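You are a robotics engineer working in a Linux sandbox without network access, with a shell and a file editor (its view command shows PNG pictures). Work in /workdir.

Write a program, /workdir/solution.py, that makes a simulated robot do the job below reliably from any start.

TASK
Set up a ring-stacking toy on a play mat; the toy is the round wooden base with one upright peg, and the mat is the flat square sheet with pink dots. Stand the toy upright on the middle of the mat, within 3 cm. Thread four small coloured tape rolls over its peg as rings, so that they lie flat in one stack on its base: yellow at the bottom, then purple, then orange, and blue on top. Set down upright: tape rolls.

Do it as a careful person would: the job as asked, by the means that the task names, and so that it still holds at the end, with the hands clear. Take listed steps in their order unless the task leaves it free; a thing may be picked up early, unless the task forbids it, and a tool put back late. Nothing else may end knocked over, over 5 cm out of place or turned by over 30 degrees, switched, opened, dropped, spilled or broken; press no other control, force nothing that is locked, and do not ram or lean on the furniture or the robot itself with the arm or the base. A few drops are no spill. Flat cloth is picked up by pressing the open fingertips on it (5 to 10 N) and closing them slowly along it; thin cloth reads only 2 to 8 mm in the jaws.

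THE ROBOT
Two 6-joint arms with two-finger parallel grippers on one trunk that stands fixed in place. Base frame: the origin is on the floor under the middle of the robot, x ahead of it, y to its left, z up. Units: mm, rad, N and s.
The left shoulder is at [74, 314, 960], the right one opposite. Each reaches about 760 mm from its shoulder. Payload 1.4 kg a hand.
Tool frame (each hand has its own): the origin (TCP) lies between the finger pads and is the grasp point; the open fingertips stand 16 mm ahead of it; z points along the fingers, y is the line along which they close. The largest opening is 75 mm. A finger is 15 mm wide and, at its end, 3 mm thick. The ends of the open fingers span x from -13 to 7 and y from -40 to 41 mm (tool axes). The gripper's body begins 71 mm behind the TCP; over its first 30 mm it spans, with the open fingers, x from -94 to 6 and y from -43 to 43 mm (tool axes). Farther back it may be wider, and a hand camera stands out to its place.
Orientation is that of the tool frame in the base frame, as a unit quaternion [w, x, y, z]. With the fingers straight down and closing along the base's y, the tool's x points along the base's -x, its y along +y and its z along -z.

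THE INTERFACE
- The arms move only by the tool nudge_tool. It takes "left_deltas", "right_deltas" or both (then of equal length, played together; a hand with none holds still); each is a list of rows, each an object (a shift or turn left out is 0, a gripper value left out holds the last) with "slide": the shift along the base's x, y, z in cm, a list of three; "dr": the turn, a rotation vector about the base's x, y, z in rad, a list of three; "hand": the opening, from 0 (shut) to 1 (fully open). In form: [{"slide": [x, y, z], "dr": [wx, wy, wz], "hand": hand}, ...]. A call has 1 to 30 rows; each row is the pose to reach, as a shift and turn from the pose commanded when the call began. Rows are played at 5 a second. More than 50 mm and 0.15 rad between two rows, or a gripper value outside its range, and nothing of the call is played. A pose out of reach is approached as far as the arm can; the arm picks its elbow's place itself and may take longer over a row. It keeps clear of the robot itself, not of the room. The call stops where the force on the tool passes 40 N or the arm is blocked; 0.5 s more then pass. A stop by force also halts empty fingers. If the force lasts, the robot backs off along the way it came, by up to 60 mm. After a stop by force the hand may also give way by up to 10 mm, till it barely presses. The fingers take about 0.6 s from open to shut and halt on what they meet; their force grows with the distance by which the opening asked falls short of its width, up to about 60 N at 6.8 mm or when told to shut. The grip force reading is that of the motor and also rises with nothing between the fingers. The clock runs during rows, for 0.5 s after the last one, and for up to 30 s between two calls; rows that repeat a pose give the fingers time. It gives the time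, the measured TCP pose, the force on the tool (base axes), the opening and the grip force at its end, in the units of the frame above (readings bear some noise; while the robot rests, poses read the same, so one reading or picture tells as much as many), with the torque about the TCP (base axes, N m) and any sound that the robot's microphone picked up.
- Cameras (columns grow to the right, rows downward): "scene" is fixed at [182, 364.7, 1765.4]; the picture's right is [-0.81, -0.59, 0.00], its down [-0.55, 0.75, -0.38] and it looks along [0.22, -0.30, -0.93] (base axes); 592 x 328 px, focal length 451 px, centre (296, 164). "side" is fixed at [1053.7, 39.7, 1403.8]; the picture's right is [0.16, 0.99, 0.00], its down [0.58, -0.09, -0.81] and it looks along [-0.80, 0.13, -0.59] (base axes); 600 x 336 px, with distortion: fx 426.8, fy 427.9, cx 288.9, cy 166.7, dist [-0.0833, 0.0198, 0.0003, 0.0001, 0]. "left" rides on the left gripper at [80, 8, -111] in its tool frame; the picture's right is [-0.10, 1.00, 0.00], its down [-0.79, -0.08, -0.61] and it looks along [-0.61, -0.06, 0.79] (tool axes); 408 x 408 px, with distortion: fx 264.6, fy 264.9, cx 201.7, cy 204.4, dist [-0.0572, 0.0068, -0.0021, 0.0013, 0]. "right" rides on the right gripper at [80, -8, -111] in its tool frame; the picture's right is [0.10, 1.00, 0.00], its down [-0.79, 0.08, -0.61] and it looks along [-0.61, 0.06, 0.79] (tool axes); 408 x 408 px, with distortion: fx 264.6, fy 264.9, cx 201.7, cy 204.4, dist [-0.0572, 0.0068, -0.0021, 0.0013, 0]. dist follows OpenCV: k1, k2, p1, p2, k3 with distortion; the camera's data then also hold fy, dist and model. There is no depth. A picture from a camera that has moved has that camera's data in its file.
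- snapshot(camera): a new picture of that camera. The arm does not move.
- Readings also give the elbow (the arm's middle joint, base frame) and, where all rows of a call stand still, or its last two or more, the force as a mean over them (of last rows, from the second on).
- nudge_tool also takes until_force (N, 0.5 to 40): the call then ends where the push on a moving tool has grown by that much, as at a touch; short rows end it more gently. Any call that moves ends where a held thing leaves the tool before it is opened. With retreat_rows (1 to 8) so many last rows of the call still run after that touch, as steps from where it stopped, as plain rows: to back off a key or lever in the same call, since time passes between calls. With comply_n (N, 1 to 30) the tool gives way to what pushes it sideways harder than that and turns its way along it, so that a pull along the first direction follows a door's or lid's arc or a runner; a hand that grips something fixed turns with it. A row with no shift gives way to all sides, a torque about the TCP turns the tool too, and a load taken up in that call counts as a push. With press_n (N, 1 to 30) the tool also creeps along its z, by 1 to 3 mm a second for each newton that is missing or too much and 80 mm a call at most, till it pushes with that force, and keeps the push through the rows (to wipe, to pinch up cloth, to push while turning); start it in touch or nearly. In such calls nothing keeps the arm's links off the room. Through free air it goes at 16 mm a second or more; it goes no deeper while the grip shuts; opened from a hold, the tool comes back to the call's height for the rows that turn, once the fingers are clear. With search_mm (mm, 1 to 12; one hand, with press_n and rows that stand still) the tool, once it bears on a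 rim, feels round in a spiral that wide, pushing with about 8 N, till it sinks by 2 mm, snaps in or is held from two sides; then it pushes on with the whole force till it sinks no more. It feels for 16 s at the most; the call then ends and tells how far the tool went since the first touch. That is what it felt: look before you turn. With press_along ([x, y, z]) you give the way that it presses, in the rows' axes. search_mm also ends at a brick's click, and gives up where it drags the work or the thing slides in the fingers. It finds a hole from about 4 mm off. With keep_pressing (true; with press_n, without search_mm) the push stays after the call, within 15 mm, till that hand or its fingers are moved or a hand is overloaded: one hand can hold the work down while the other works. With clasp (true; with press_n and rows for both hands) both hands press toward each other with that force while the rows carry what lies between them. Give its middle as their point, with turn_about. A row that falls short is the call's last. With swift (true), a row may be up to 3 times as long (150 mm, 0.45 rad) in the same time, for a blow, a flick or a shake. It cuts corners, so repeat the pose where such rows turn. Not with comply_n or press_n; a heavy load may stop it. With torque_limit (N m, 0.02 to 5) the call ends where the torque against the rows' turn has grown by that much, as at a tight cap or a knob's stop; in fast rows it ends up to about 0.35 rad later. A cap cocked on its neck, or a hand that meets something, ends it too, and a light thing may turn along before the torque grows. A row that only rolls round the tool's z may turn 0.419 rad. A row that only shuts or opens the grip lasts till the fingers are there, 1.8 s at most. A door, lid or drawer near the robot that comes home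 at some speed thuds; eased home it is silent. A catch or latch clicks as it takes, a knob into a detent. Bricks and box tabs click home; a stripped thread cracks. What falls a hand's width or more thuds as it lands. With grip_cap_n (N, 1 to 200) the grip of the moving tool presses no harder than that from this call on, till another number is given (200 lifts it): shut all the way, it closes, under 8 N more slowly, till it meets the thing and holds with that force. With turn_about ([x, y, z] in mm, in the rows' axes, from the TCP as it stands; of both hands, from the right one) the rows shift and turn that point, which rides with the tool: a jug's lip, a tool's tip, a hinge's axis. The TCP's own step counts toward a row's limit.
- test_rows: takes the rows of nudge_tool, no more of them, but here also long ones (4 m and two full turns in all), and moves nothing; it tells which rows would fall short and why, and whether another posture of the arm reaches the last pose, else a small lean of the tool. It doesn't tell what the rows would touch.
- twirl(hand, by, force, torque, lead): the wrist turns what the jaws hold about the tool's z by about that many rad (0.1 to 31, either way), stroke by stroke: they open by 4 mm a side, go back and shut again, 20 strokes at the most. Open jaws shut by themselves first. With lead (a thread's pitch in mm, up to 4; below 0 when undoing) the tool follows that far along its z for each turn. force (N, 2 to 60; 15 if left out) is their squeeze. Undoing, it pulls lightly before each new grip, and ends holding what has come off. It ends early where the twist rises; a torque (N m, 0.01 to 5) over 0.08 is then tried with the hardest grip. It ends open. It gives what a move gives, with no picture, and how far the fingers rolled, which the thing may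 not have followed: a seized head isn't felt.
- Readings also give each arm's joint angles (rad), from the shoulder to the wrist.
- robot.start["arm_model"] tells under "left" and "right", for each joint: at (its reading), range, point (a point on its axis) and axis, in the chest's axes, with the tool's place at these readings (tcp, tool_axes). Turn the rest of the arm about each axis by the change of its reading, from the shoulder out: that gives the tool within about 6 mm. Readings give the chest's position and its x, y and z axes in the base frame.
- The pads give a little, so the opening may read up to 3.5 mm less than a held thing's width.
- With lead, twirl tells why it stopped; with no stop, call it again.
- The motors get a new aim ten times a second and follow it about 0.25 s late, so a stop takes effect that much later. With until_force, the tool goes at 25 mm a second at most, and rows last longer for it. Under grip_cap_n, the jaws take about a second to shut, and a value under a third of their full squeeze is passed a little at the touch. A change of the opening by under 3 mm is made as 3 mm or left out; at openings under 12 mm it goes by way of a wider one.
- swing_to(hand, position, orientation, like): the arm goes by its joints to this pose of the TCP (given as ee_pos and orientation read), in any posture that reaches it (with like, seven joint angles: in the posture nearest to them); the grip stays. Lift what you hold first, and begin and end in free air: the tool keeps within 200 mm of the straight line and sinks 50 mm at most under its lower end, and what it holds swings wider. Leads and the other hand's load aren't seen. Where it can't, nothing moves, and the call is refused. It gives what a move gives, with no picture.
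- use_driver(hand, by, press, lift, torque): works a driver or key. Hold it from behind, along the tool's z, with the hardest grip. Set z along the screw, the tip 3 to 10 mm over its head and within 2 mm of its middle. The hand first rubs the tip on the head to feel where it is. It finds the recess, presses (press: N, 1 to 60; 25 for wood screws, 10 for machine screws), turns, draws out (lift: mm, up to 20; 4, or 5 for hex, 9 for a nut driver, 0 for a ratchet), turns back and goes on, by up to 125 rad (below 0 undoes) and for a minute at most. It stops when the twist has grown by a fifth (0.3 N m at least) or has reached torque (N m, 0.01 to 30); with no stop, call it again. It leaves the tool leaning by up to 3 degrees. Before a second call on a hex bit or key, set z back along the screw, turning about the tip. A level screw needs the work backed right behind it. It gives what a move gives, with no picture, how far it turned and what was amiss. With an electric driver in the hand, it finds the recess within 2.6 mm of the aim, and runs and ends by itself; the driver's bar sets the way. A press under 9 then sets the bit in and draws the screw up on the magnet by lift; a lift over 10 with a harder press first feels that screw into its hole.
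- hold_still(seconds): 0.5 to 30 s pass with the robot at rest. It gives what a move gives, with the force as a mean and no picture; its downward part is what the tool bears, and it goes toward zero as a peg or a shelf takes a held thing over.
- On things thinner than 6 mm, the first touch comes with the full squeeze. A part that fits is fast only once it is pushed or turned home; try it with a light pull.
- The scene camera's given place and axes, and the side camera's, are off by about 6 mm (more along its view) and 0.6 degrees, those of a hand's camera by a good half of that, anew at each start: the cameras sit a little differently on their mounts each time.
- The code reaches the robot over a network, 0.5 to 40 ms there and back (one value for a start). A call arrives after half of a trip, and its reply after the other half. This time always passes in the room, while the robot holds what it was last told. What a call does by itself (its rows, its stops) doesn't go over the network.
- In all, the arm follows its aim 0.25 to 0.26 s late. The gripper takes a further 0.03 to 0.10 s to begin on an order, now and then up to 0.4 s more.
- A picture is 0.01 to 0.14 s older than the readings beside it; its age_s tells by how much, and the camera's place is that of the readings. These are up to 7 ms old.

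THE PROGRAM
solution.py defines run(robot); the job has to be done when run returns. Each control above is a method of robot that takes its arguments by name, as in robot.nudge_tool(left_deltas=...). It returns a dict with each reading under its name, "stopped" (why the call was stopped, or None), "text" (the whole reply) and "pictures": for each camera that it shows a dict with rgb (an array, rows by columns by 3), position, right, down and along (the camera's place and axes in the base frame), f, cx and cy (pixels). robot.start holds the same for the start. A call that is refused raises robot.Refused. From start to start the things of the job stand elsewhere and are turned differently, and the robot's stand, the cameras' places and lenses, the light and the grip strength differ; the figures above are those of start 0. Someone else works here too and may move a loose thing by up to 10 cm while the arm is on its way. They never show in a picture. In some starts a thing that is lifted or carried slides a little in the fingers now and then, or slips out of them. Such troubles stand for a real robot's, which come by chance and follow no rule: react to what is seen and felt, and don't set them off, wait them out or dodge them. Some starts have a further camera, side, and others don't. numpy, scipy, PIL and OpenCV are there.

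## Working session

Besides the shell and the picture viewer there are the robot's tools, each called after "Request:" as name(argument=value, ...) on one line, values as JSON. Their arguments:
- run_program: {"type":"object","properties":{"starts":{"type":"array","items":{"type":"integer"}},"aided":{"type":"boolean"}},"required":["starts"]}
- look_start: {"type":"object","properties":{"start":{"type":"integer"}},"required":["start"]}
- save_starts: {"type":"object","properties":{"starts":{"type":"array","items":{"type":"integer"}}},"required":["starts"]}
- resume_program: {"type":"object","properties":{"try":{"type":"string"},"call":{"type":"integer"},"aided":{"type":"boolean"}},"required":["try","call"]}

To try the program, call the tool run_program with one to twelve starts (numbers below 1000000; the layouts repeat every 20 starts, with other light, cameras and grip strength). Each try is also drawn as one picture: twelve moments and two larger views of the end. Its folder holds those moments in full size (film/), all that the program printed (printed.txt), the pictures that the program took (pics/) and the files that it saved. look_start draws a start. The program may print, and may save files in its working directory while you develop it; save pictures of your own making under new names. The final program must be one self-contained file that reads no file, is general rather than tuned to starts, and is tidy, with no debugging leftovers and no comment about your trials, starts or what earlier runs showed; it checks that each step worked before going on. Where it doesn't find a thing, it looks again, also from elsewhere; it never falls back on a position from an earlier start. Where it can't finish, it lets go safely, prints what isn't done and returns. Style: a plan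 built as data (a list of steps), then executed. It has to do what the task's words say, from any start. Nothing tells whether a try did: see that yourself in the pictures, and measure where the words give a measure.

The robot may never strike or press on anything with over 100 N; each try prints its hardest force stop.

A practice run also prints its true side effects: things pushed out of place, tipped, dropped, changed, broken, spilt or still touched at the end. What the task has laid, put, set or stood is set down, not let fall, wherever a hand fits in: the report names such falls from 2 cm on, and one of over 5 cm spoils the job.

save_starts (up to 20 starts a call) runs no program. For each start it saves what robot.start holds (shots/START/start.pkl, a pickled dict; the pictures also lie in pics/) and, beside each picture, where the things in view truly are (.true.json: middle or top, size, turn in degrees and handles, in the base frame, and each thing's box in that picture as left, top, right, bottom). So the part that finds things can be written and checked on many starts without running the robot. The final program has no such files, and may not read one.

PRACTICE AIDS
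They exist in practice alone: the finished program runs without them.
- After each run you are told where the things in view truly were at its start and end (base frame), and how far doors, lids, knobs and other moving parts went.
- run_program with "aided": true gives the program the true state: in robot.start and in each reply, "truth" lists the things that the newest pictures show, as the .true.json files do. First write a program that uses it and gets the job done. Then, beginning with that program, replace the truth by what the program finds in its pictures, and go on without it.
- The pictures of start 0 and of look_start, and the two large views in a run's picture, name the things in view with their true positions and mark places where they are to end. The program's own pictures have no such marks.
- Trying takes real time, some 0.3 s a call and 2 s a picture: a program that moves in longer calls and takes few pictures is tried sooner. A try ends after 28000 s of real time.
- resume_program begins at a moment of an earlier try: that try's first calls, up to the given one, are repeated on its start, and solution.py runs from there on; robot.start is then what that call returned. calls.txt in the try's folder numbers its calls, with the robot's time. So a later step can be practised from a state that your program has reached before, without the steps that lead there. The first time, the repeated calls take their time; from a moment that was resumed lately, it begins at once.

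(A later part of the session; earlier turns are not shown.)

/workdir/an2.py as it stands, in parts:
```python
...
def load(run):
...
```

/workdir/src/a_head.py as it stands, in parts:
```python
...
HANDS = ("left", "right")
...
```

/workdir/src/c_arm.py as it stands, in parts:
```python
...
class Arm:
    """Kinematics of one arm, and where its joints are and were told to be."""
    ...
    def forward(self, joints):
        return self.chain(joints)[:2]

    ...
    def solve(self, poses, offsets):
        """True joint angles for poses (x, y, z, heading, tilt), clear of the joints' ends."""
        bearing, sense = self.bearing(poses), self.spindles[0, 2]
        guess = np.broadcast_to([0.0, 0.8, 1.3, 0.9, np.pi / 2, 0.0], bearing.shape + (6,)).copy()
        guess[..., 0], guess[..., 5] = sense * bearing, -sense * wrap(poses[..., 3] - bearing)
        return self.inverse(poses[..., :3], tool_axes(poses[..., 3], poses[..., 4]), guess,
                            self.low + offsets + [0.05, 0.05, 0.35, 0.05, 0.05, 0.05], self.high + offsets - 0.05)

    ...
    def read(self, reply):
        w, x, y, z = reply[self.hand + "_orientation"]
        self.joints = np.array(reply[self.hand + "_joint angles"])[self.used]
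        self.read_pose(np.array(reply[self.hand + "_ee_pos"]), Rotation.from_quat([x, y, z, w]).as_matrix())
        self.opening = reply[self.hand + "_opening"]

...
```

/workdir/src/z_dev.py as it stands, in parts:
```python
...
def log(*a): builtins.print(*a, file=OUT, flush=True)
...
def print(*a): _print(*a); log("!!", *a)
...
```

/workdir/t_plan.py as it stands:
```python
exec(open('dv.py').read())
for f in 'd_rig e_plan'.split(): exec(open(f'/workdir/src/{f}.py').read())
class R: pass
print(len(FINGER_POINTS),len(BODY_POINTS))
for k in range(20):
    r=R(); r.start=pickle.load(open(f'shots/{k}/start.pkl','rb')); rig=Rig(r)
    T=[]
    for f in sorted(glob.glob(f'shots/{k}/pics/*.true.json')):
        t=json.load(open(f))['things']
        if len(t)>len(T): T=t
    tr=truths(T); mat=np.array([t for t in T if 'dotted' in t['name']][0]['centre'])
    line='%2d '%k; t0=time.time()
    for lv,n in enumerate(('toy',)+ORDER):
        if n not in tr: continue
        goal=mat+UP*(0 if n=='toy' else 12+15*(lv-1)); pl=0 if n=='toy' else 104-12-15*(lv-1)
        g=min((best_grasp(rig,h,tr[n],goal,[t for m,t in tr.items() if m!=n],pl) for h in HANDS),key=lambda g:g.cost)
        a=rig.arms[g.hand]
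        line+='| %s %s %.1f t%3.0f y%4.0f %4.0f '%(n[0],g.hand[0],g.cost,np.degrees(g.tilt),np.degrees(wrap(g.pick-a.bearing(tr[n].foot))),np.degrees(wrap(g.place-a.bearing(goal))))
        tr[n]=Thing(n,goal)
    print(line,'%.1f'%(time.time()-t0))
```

Request:
run_program(starts=[0,1,2,3,10,17], aided=true)

```text
start 0: the program ran to its end; ended at 247 s after 139 calls; force stops 0; side effects: none; picture: runs/006_start0/film.png
truly, at the start (base frame, mm): tape roll stand middle [508.0, 368.0, 802.0], turned -64.0 degrees; dotted paper sheet middle [455.0, 50.0, 750.0], its own corners [[374.0, 120.0, 750.0], [384.0, -31.0, 750.0], [536.0, -21.0, 750.0], [526.0, 131.0, 750.0]], 100% lying open; washi tape roll middle [402.0, 298.0, 757.0], turned 172.0 degrees; peg of the tape roll stand top [508.0, 368.0, 762.0], turned -64.0 degrees; washi tape roll middle [360.0, -70.0, 757.0], turned 108.0 degrees; washi tape roll middle [443.0, -154.0, 757.0], turned -76.0 degrees; washi tape roll middle [500.0, -60.0, 757.0], turned 100.0 degrees; journal pen middle [612.0, -129.0, 756.0], turned 2.0 degrees; pen cap middle [616.0, -186.0, 756.0], turned 2.0 degrees
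truly, at the end (base frame, mm): tape roll stand middle [454.0, 50.0, 802.0], turned -94.0 degrees; dotted paper sheet middle [455.0, 50.0, 750.0], its own corners [[373.0, 120.0, 750.0], [384.0, -31.0, 750.0], [536.0, -20.0, 750.0], [525.0, 131.0, 750.0]], 100% lying open; washi tape roll middle [453.0, 50.0, 770.0], turned 59.0 degrees; peg of the tape roll stand top [454.0, 50.0, 762.0], turned -94.0 degrees; washi tape roll middle [456.0, 50.0, 785.0], turned 127.0 degrees; washi tape roll middle [453.0, 50.0, 800.0], turned -55.0 degrees; washi tape roll middle [454.0, 51.0, 815.0], turned 114.0 degrees
truly, parts that move: brayer drum turns from 0 (shut) to 360 (open) degrees: -0 at the start, -0 to -0 on the way, -0 at the end; tweezer leg turns from 0 (shut) to 3 (open) degrees: -0 at the start, -0 to -0 on the way, -0 at the end; tape runner roller turns from 0 (shut) to 360 (open) degrees: -0 at the start, -0 to -0 on the way, -0 at the end; album ring half turns from 0 (shut) to 100 (open) degrees: 0 at the start, 0 to 0 on the way, 0 at the end
Done.
calls 139 clock 247.5 real 232

start 1: the program ran to its end; ended at 254 s after 138 calls; force stops 0; side effects: none; picture: runs/006_start1/film.png
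truly, at the start (base frame, mm): tape roll stand middle [597.0, 181.0, 802.0], turned -113.0 degrees; dotted paper sheet middle [428.0, -3.0, 750.0], its own corners [[420.0, 104.0, 750.0], [321.0, -11.0, 750.0], [435.0, -111.0, 750.0], [535.0, 4.0, 750.0]], 100% lying open; washi tape roll middle [514.0, 248.0, 757.0], turned 81.0 degrees; peg of the tape roll stand top [597.0, 181.0, 762.0], turned -113.0 degrees; washi tape roll middle [310.0, -71.0, 757.0], turned -113.0 degrees; washi tape roll middle [277.0, -216.0, 757.0], turned -111.0 degrees; washi tape roll middle [475.0, -124.0, 757.0], turned -30.0 degrees; journal pen middle [412.0, -241.0, 756.0], turned -43.0 degrees; pen cap middle [375.0, -284.0, 756.0], turned -43.0 degrees; album ring middle [394.0, -349.0, 752.0], turned -135.0 degrees; tweezer leg middle [537.0, -207.0, 754.0], turned to -0.0 degrees (shut 0.0, open 3.0); tweezers middle [538.0, -216.0, 750.0], turned -91.0 degrees; album ring half middle [374.0, -371.0, 752.0], turned to 0.0 degrees (shut 0.0, open 100.0); leaf-shaped ink pad lid middle [516.0, -300.0, 763.0], turned -162.0 degrees; leaf-shaped ink pad middle [516.0, -300.0, 757.0], turned -162.0 degrees; brayer drum middle [608.0, -64.0, 763.0], turned to -0.0 degrees (shut 0.0, open 360.0)
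truly, at the end (base frame, mm): tape roll stand middle [425.0, -1.0, 802.0], turned -142.0 degrees; dotted paper sheet middle [428.0, -5.0, 750.0], its own corners [[421.0, 102.0, 750.0], [321.0, -12.0, 750.0], [436.0, -112.0, 750.0], [535.0, 3.0, 750.0]], 100% lying open; washi tape roll middle [424.0, -3.0, 770.0], turned 48.0 degrees; peg of the tape roll stand top [425.0, -1.0, 762.0], turned -142.0 degrees; washi tape roll middle [421.0, -3.0, 785.0], turned -95.0 degrees; washi tape roll middle [424.0, -2.0, 800.0], turned -80.0 degrees; washi tape roll middle [424.0, 0.0, 815.0], turned -14.0 degrees; jar lid middle [371.0, -583.0, 834.0], turned -135.0 degrees; journal card middle [244.0, -442.0, 750.0], turned -133.0 degrees; square ink pad lid middle [322.0, -506.0, 762.0], turned -127.0 degrees; journal card middle [180.0, -515.0, 750.0], turned -147.0 degrees; wooden stamp middle [269.0, -566.0, 761.0], turned -121.0 degrees; square ink pad middle [322.0, -506.0, 756.0], turned -127.0 degrees; bead jar middle [371.0, -583.0, 794.0], turned -135.0 degrees; lace strip middle [116.0, -574.0, 751.0], its own corners [[94.0, -521.0, 750.0], [77.0, -534.0, 750.0], [138.0, -628.0, 750.0], [155.0, -614.0, 750.0]], 100% lying open; album ring half middle [374.0, -371.0, 752.0], turned to 0.0 degrees (shut 0.0, open 100.0)
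truly, parts that move: tweezer leg turns from 0 (shut) to 3 (open) degrees: -0 at the start, -0 to -0 on the way, -0 at the end; album ring half turns from 0 (shut) to 100 (open) degrees: 0 at the start, 0 to 0 on the way, 0 at the end; brayer drum turns from 0 (shut) to 360 (open) degrees: -0 at the start, -0 to -0 on the way, -0 at the end; tape runner roller turns from 0 (shut) to 360 (open) degrees: -0 at the start, -0 to -0 on the way, -0 at the end
Done.
calls 138 clock 254.3 real 238

start 2: the program ran to its end; ended at 261 s after 148 calls; force stops 0; side effects: none; picture: runs/006_start2/film.png
truly, at the start (base frame, mm): tape roll stand middle [520.0, 324.0, 802.0], turned -113.0 degrees; dotted paper sheet middle [505.0, 50.0, 750.0], its own corners [[424.0, 120.0, 750.0], [434.0, -31.0, 750.0], [586.0, -21.0, 750.0], [576.0, 131.0, 750.0]], 100% lying open; washi tape roll middle [490.0, 164.0, 757.0], turned -48.0 degrees; peg of the tape roll stand top [520.0, 324.0, 762.0], turned -113.0 degrees; washi tape roll middle [455.0, -153.0, 757.0], turned 91.0 degrees; washi tape roll middle [530.0, -287.0, 757.0], turned -4.0 degrees; washi tape roll middle [565.0, -92.0, 757.0], turned 110.0 degrees
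truly, at the end (base frame, mm): tape roll stand middle [502.0, 51.0, 802.0], turned -146.0 degrees; dotted paper sheet middle [505.0, 50.0, 750.0], its own corners [[424.0, 121.0, 750.0], [435.0, -31.0, 750.0], [586.0, -21.0, 750.0], [576.0, 131.0, 750.0]], 100% lying open; washi tape roll middle [500.0, 52.0, 770.0], turned -50.0 degrees; peg of the tape roll stand top [502.0, 51.0, 762.0], turned -146.0 degrees; washi tape roll middle [500.0, 52.0, 785.0], turned 109.0 degrees; washi tape roll middle [501.0, 50.0, 800.0], turned 34.0 degrees; washi tape roll middle [501.0, 50.0, 815.0], turned 127.0 degrees
truly, parts that move: brayer drum turns from 0 (shut) to 360 (open) degrees: -0 at the start, -0 to -0 on the way, -0 at the end; tweezer leg turns from 0 (shut) to 3 (open) degrees: -0 at the start, -0 to -0 on the way, -0 at the end; tape runner roller turns from 0 (shut) to 360 (open) degrees: -0 at the start, -0 to -0 on the way, -0 at the end; album ring half turns from 0 (shut) to 100 (open) degrees: 0 at the start, 0 to 0 on the way, 0 at the end
Done.
calls 148 clock 261.0 real 247

start 3: the program ran to its end; ended at 251 s after 135 calls; force stops 0; side effects: none; picture: runs/006_start3/film.png
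truly, at the start (base frame, mm): tape roll stand middle [406.0, 288.0, 802.0], turned 143.0 degrees; dotted paper sheet middle [405.0, 50.0, 750.0], its own corners [[324.0, 120.0, 750.0], [334.0, -31.0, 750.0], [486.0, -21.0, 750.0], [476.0, 131.0, 750.0]], 100% lying open; washi tape roll middle [348.0, 169.0, 757.0], turned -46.0 degrees; peg of the tape roll stand top [406.0, 288.0, 762.0], turned 143.0 degrees; washi tape roll middle [392.0, -177.0, 757.0], turned 159.0 degrees; washi tape roll middle [432.0, -286.0, 757.0], turned 164.0 degrees; washi tape roll middle [464.0, -115.0, 757.0], turned -141.0 degrees; journal pen middle [562.0, -129.0, 756.0], turned 2.0 degrees; pen cap middle [566.0, -186.0, 756.0], turned 2.0 degrees; tweezer leg middle [626.0, -17.0, 754.0], turned to -0.0 degrees (shut 0.0, open 3.0); tweezers middle [634.0, -22.0, 750.0], turned -47.0 degrees; brayer drum middle [575.0, 135.0, 763.0], turned to -0.0 degrees (shut 0.0, open 360.0)
truly, at the end (base frame, mm): tape roll stand middle [404.0, 53.0, 802.0], turned 109.0 degrees; dotted paper sheet middle [405.0, 50.0, 750.0], its own corners [[324.0, 120.0, 750.0], [335.0, -31.0, 750.0], [486.0, -21.0, 750.0], [476.0, 131.0, 750.0]], 100% lying open; washi tape roll middle [403.0, 53.0, 769.0], turned -11.0 degrees; peg of the tape roll stand top [404.0, 53.0, 762.0], turned 109.0 degrees; washi tape roll middle [405.0, 55.0, 784.0], turned -175.0 degrees; washi tape roll middle [405.0, 55.0, 799.0], turned -152.0 degrees; washi tape roll middle [405.0, 54.0, 814.0], turned -119.0 degrees; journal card middle [592.0, -487.0, 750.0], turned -102.0 degrees; journal card middle [585.0, -390.0, 750.0], turned -88.0 degrees; lace strip middle [588.0, -575.0, 751.0], its own corners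 [[535.0, -552.0, 750.0], [532.0, -573.0, 750.0], [641.0, -597.0, 750.0], [644.0, -575.0, 750.0]], 100% lying open
truly, parts that move: tweezer leg turns from 0 (shut) to 3 (open) degrees: -0 at the start, -0 to -0 on the way, -0 at the end; brayer drum turns from 0 (shut) to 360 (open) degrees: -0 at the start, -0 to -0 on the way, -0 at the end; tape runner roller turns from 0 (shut) to 360 (open) degrees: -0 at the start, -0 to -0 on the way, -0 at the end; album ring half turns from 0 (shut) to 100 (open) degrees: 0 at the start, 0 to 0 on the way, 0 at the end
Done.
calls 135 clock 250.8 real 237

start 10: the program ran to its end; ended at 36 s after 17 calls; force stops 0; side effects: none; picture: runs/006_start10/film.png
truly, at the start (base frame, mm): tape roll stand middle [506.0, -56.0, 802.0], turned -50.0 degrees; dotted paper sheet middle [357.0, -286.0, 750.0], its own corners [[350.0, -179.0, 750.0], [250.0, -294.0, 750.0], [365.0, -394.0, 750.0], [464.0, -279.0, 750.0]], 100% lying open; washi tape roll middle [390.0, -102.0, 757.0], turned -78.0 degrees; peg of the tape roll stand top [506.0, -56.0, 762.0], turned -50.0 degrees; washi tape roll middle [202.0, -446.0, 757.0], turned -76.0 degrees; washi tape roll middle [151.0, -566.0, 757.0], turned -117.0 degrees; washi tape roll middle [257.0, -525.0, 757.0], turned -160.0 degrees; journal pen middle [342.0, -524.0, 756.0], turned -43.0 degrees; pen cap middle [304.0, -567.0, 756.0], turned -43.0 degrees; tweezer leg middle [466.0, -489.0, 754.0], turned to -0.0 degrees (shut 0.0, open 3.0); tweezers middle [468.0, -499.0, 750.0], turned -92.0 degrees; album ring middle [324.0, -632.0, 752.0], turned -135.0 degrees; leaf-shaped ink pad lid middle [445.0, -583.0, 763.0], turned -162.0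 degrees; leaf-shaped ink pad middle [445.0, -583.0, 757.0], turned -162.0 degrees; metal charm middle [468.0, -562.0, 752.0], turned -139.0 degrees; album ring half middle [304.0, -653.0, 752.0], turned to 0.0 degrees (shut 0.0, open 100.0)
truly, at the end (base frame, mm): tape roll stand middle [506.0, -56.0, 802.0], turned -50.0 degrees; dotted paper sheet middle [357.0, -286.0, 750.0], its own corners [[350.0, -179.0, 750.0], [250.0, -294.0, 750.0], [365.0, -394.0, 750.0], [464.0, -279.0, 750.0]], 100% lying open; washi tape roll middle [390.0, -102.0, 757.0], turned -78.0 degrees; peg of the tape roll stand top [506.0, -56.0, 762.0], turned -50.0 degrees; washi tape roll middle [202.0, -446.0, 757.0], turned -76.0 degrees; washi tape roll middle [151.0, -566.0, 757.0], turned -117.0 degrees; washi tape roll middle [257.0, -525.0, 757.0], turned -160.0 degrees; pen cap middle [304.0, -567.0, 756.0], turned -43.0 degrees; journal pen middle [342.0, -524.0, 756.0], turned -43.0 degrees; album ring middle [324.0, -632.0, 752.0], turned -135.0 degrees; album ring half middle [304.0, -653.0, 752.0], turned to 0.0 degrees (shut 0.0, open 100.0); leaf-shaped ink pad lid middle [445.0, -583.0, 763.0], turned -162.0 degrees; tweezer leg middle [466.0, -489.0, 754.0], turned to -0.0 degrees (shut 0.0, open 3.0); tweezers middle [468.0, -499.0, 750.0], turned -92.0 degrees; leaf-shaped ink pad middle [445.0, -583.0, 757.0], turned -162.0 degrees; metal charm middle [468.0, -562.0, 752.0], turned -139.0 degrees
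truly, parts that move: tweezer leg turns from 0 (shut) to 3 (open) degrees: -0 at the start, -0 to -0 on the way, -0 at the end; album ring half turns from 0 (shut) to 100 (open) degrees: 0 at the start, 0 to 0 on the way, 0 at the end; brayer drum turns from 0 (shut) to 360 (open) degrees: -0 at the start, -0 to -0 on the way, -0 at the end
Trouble with 'stand the toy on the middle of the mat': the right arm fell short (out of reach).
Trouble with 'stand the toy on the middle of the mat': the right arm fell short (out of reach).
Trouble with 'stand the toy on the middle of the mat': the right arm fell short (out of reach).
Trouble with 'stand the toy on the middle of the mat': the right arm fell short (out of reach).
Trouble with 'stand the toy on the middle of the mat': the right arm fell short (out of reach).
Trouble with 'stand the toy on the middle of the mat': the right arm fell short (out of reach).
Not done: stand the toy on the middle of the mat; thread the yellow roll over the peg; thread the purple roll over the peg; thread the orange roll over the peg; thread the blue roll over the peg.
calls 17 clock 36.4 real 39

start 17: the program ran to its end; ended at 304 s after 165 calls; force stops 0; side effects: none; picture: runs/006_start17/film.png
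truly, at the start (base frame, mm): tape roll stand middle [397.0, 374.0, 802.0], turned -47.0 degrees; dotted paper sheet middle [455.0, 100.0, 750.0], its own corners [[374.0, 171.0, 750.0], [384.0, 19.0, 750.0], [536.0, 29.0, 750.0], [526.0, 181.0, 750.0]], 100% lying open; washi tape roll middle [377.0, 234.0, 757.0], turned -89.0 degrees; peg of the tape roll stand top [397.0, 374.0, 762.0], turned -47.0 degrees; washi tape roll middle [378.0, -63.0, 757.0], turned 140.0 degrees; washi tape roll middle [482.0, -152.0, 757.0], turned 34.0 degrees; washi tape roll middle [524.0, -19.0, 757.0], turned -177.0 degrees; journal card middle [635.0, -340.0, 750.0], turned -88.0 degrees; pen cap middle [616.0, -136.0, 756.0], turned 2.0 degrees; journal card middle [642.0, -437.0, 750.0], turned -102.0 degrees; album ring half middle [677.0, -197.0, 752.0], turned to 0.0 degrees (shut 0.0, open 100.0); journal pen middle [612.0, -79.0, 756.0], turned 2.0 degrees; lace strip middle [638.0, -525.0, 751.0], its own corners [[585.0, -501.0, 750.0], [582.0, -523.0, 750.0], [691.0, -547.0, 750.0], [694.0, -525.0, 750.0]], 100% lying open; square ink pad lid middle [735.0, -330.0, 762.0], turned -82.0 degrees; square ink pad middle [735.0, -330.0, 756.0], turned -82.0 degrees; wooden stamp middle [740.0, -410.0, 761.0], turned -76.0 degrees
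truly, at the end (base frame, mm): tape roll stand middle [453.0, 104.0, 802.0], turned -86.0 degrees; dotted paper sheet middle [455.0, 100.0, 750.0], its own corners [[374.0, 171.0, 750.0], [384.0, 19.0, 750.0], [536.0, 30.0, 750.0], [525.0, 181.0, 750.0]], 100% lying open; washi tape roll middle [453.0, 105.0, 769.0], turned -35.0 degrees; peg of the tape roll stand top [453.0, 104.0, 762.0], turned -86.0 degrees; washi tape roll middle [453.0, 106.0, 784.0], turned 162.0 degrees; washi tape roll middle [452.0, 104.0, 799.0], turned 57.0 degrees; washi tape roll middle [451.0, 105.0, 814.0], turned -162.0 degrees
truly, parts that move: album ring half turns from 0 (shut) to 100 (open) degrees: 0 at the start, 0 to 0 on the way, 0 at the end; brayer drum turns from 0 (shut) to 360 (open) degrees: -0 at the start, -0 to -0 on the way, -0 at the end; tweezer leg turns from 0 (shut) to 3 (open) degrees: -0 at the start, -0 to -0 on the way, -0 at the end; tape runner roller turns from 0 (shut) to 360 (open) degrees: -0 at the start, -0 to -0 on the way, -0 at the end
Trouble with 'thread the orange roll over the peg': the right arm fell short (out of reach).
Trouble with 'thread the orange roll over the peg': the right arm fell short (out of reach).
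Done.
calls 165 clock 304.4 real 282
```

```bash
cd /workdir; sed 's/  */ /g' runs/006_start10/out.txt | cut -c1-400 | head -16; echo; grep -B3 -A3 STOP runs/006_start17/out.txt | sed 's/  */ /g' | cut -c1-400; python3 - <<'EOF'
import pickle
for run in ('006_start10','006_start17'):
    L=pickle.load(open(f'/workdir/runs/{run}/log.pkl','rb'))
    for i,(n,k,r) in enumerate(L):
        if 'out of reach' in r.get('text',''):
            print(i,len(list(k.values())[0]),[l for l in r['text'].split('\n') if 'reach' in l or 'right_joint' in l or 'right_ee' in l], L[i-1][2].get('right_joint angles'),L[i-2][2].get('right_joint angles')); break
EOF
```

```text
 travel 1 t=10 l [ 234.2 479.2 1010. ] [45.8 0. ] err [-0.4 0.7 -1.3] [ 0.2 -0.6] F [-2.2, -2.5, -2.9]
 travel 2 t=13 r [ 355. -280. 934.] [ 3.9 -11.5] err [ 3.5 -0.3 -2. ] [-0.4 0.3] F [-1.4, -0.7, 0.0]
 mat 3 True [ 350.2 -278.3 753.1] [-0. 0.3 0.4 0.5 -2.3 -1. ] [-0. -0. 0.]
 release 4
grasp toy right 0.12 [25. 29.9 4.3]
 STOP 5 None ["right hand out of reach, approached as far as the arm can: row 11 (row 11: the arm would meet the robot's body; short by 4.0 mm and 0.017 rad)"]
!! Trouble with 'stand the toy on the middle of the mat': the right arm fell short (out of reach).
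 release 6
grasp toy right 0.12 [25. 29.9 4.3]
 STOP 7 None ["right hand out of reach, approached as far as the arm can: row 2 (row 2: the arm would meet the robot's body; short by 7.0 mm and 0.035 rad)"]
!! Trouble with 'stand the toy on the middle of the mat': the right arm fell short (out of reach).
 release 8
grasp toy right 0.12 [25. 29.9 4.3]
 STOP 9 None ["right hand out of reach, approached as far as the arm can: row 2 (row 2: the arm would meet the robot's body; short by 5.0 mm and 0.035 rad)"]
!! Trouble with 'stand the toy on the middle of the mat': the right arm fell short (out of reach).
 release 10

 mat 82 True [462.3 105.3 751.7] [ 0.7 -0.2 -0.2 -2.2 0.9 1. ] [-2. 1.7 -2. ]
 travel 83 t=161 r [509.1 0.2 935.7] [114. 26.7] err [-12.2 -6.2 -15.4] [-2.6 1.3] F [-8.4, -4.7, -2.7]
 mat 84 True [461.4 103.4 749.8] [ 0.6 0.3 0.1 -2.8 1.3 1.4] [-0.8 1.2 -3.3]
 STOP 86 None ["right hand out of reach, approached as far as the arm can: row 8 (row 8: the arm can't take that pose from this posture; short by 20.0 mm and 0.07 rad)"]
!! Trouble with 'thread the orange roll over the peg': the right arm fell short (out of reach).
 release 87
grasp orange right 0.40 [30. 17.5 45.2]
--
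 mat 89 True [462. 103.9 748.4] [ 0.8 0.4 0.1 -2.9 1.3 1.3] [-0.6 1.2 -3.4]
 travel 90 t=178 r [508.6 -1.3 932.4] [113.9 26.7] err [-12.4 -5.1 -18.3] [-2.5 1.1] F [-0.7, 0.6, 0.1]
 mat 91 True [462.1 103.9 748.3] [ 0.8 0.4 0.2 -3. 1.3 1.3] [-0.8 1.2 -3.3]
 STOP 93 None ['right hand out of reach, approached as far as the arm can: row 9 (row 9: joint 4 at its end (1 is at the shoulder); short by 14.0 mm and 0.052 rad)']
!! Trouble with 'thread the orange roll over the peg': the right arm fell short (out of reach).
 release 94
grasp orange right 0.40 [30. 17.5 45.2]
5 12 ['right_ee_pos: [248.9, -291.1, 944.3]', 'right_joint angles: [0.08, -0.583, 0.0, 2.395, 0.892, 1.614, 0.021]', "right hand out of reach, approached as far as the arm can: row 11 (row 11: the arm would meet the robot's body; short by 4.0 mm and 0.017 rad)"] [0.065, 0.468, 0.0, 1.487, 1.381, 1.569, 0.003] None
86 20 ['right_ee_pos: [388.3, 109.6, 935.5]', 'right_joint angles: [0.946, 1.112, 0.0, 0.297, 1.459, 1.913, 0.789]', "right hand out of reach, approached as far as the arm can: row 8 (row 8: the arm can't take that pose from this posture; short by 20.0 mm and 0.07 rad)"] [0.792, 0.813, 0.0, 0.899, 0.991, 1.595, 0.009] None
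```

```bash
cd /workdir && cat > t_fk.py <<'EOF'
exec(open('dv.py').read())
np.set_printoptions(precision=2)
for run in sys.argv[1:]:
    L=pickle.load(open(run+'/log.pkl','rb')); s=L[0][2]
    for h in HANDS:
        a=Arm(h,s); E=[];Q=[];D=[]
        for n,k,r in L[1:]:
            if h+'_deltas' in k:
                q=np.array(r[h+'_joint angles'])[a.used]; a.read(r); E.append(a.forward(q)[0]-r[h+'_ee_pos']); Q.append(q); D.append(a.joints-q)
        if E: print(run[5:],h,'fk err max',np.abs(E).max(0),'dq',np.abs(D).max(0),'min',np.min(Q,0),'max',np.max(Q,0))
EOF
python3 t_fk.py runs/006_start{2,17,1}; sed -i 's/\[0.05, 0.05, 0.35, 0.05, 0.05, 0.05\], self.high + offsets - 0.05/[0.08, 0.08, 0.5, 0.08, 0.08, 0.08], self.high + offsets - 0.08/' src/c_arm.py; python3 t_plan.py | cut -c1-160
```

```text
006_start2 left fk err max [0.55 0.81 0.75] dq [0. 0. 0. 0. 0. 0.] min [-0.8   0.05  0.56 -0.12  1.31 -1.29] max [0.71 0.96 2.09 1.45 1.9  1.36]
006_start2 right fk err max [0.54 0.94 1.04] dq [0.   0.   0.01 0.   0.   0.  ] min [-0.8   0.05  0.36 -0.07  1.11 -1.44] max [1.07 1.08 2.13 1.47 2.18 1.53]
006_start17 left fk err max [0.64 0.82 0.81] dq [0. 0. 0. 0. 0. 0.] min [-0.8   0.03  0.73  0.66  1.25 -1.2 ] max [0.86 1.04 2.02 1.49 1.64 1.18]
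006_start17 right fk err max [0.78 0.88 1.02] dq [0.   0.02 0.04 0.02 0.   0.  ] min [-0.81  0.07  0.3   0.25  1.08 -1.42] max [1.03 1.15 2.05 1.5  2.01 1.38]
006_start1 left fk err max [0.79 0.87 0.89] dq [0.   0.   0.01 0.   0.   0.  ] min [-0.81  0.04  0.64 -0.11  1.32 -1.25] max [1.16 1.09 2.22 1.49 1.73 1.33]
006_start1 right fk err max [0.52 1.   0.72] dq [0.   0.   0.01 0.   0.   0.  ] min [-0.82  0.07  0.73  0.68  1.35 -1.26] max [0.74 0.9  1.91 1.48 1.73 1.29]
216 451
 0 | t l 0.0 t 10 y   0    0 | y l 1.2 t-20 y  11   92 | p l 0.0 t 10 y   0    0 | o r 0.1 t 25 y   0    0 | b r 0.2 t 25 y   0    0  1.3
 1 | t l 0.2 t 25 y   0    0 | y l 1.2 t 35 y   0    0 | p r 0.0 t 10 y   0    0 | o l 0.1 t 25 y -11  -11 | b r 0.0 t 10 y   0    0  1.3
 2 | t l 0.0 t 18 y   0    0 | y l 1.2 t 35 y -11  -11 | p r 0.4 t 30 y   0    0 | o r 0.4 t 30 y   0    0 | b r 0.4 t 30 y   0    0  1.2
 3 | t l 0.0 t 10 y   0    0 | y l 1.0 t-20 y  34   80 | p r 0.0 t 18 y   0    0 | o r 0.0 t 18 y   0    0 | b r 0.0 t 18 y   0    0  1.2
 4 | t l 0.0 t 18 y   0    0 | y l 1.2 t 35 y   0    0 | p l 0.1 t 18 y   0    0 | o r 0.4 t 30 y   0    0 | b r 0.4 t 30 y   0    0  1.3
 5 | t l 0.0 t 10 y   0    0 | y l 1.0 t-20 y  11   80 | p l 0.0 t 10 y   0    0 | o r 0.4 t 30 y   0    0 | b r 0.4 t 30 y   0    0  1.3
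 6 | t l 0.0 t 10 y   0    0 | y l 1.2 t-20 y  23   92 | p l 0.0 t 18 y   0    0 | o r 0.1 t 25 y   0    0 | b r 0.1 t 25 y   0    0  1.3
 7 | t l 0.0 t 18 y   0    0 | y l 1.2 t 35 y   0    0 | p l 0.4 t 30 y   0    0 | o r 0.4 t 30 y   0    0 | b r 0.4 t 30 y   0    0  1.3
 8 | t l 0.0 t 18 y   0    0 | y l 1.2 t 35 y   0    0 | p l 0.1 t 25 y   0    0 | o r 0.4 t 30 y   0    0 | b r 0.7 t 30 y   0    0  1.3
 9 | t l 0.0 t 18 y   0    0 | y l 1.2 t 35 y   0    0 | p l 0.1 t 18 y   0    0 | o r 0.4 t 30 y   0    0 | b r 0.4 t 30 y   0    0  1.4
10 | t r 0.0 t 18 y   0    0 | y r 0.4 t-20 y -23  -11 | p r 1.2 t-25 y  46   34 | o r 0.2 t-10 y -11  -11 | b r 0.1 t  0 y -23  -11  1.3
11 | t l 0.0 t 10 y   0    0 | y l 1.0 t-20 y  11   80 | p r 0.0 t 18 y   0    0 | o r 0.0 t 18 y   0    0 | b r 0.0 t 18 y   0    0  1.3
12 | t l 0.0 t 10 y   0    0 | y l 1.2 t-20 y -11  -92 | p l 0.1 t 25 y   0    0 | o r 0.1 t 25 y   0    0 | b r 0.1 t 25 y   0    0  1.4
13 | t l 0.0 t 10 y   0    0 | y l 1.0 t-20 y -11  -80 | p l 0.0 t 10 y   0    0 | o r 0.4 t 30 y   0    0 | b r 0.4 t 30 y   0    0  1.3
14 | t l 0.0 t 18 y   0    0 | y l 1.2 t 35 y   0    0 | p l 0.1 t 25 y   0    0 | o r 0.4 t 30 y   0    0 | b r 0.4 t 30 y   0    0  1.3
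15 | t l 0.0 t 18 y   0    0 | y r 1.2 t 35 y   0    0 | p l 0.0 t 18 y   0    0 | o r 0.0 t 18 y   0    0 | b r 0.3 t 18 y   0    0  1.3
16 | t l 0.0 t 10 y   0    0 | y l 1.3 t-20 y -46  -92 | p r 0.1 t 10 y  23   11 | o r 0.0 t 10 y   0    0 | b r 0.0 t 10 y   0    0  1.2
17 | t l 0.0 t 10 y   0    0 | y l 1.0 t-20 y  11   80 | p l 0.0 t 10 y   0    0 | o r 0.4 t 30 y   0    0 | b l 0.2 t 25 y  11   11  1.2
18 | t l 0.0 t 10 y   0    0 | y l 1.2 t-20 y -11  -92 | p r 0.1 t 10 y  23   11 | o r 0.0 t 10 y   0    0 | b r 0.0 t 10 y   0    0  1.2
19 | t l 0.0 t 10 y   0    0 | y l 1.0 t-20 y  11   80 | p l 0.0 t 18 y   0    0 | o r 0.0 t 18 y   0    0 | b r 0.0 t 18 y   0    0  1.3
```

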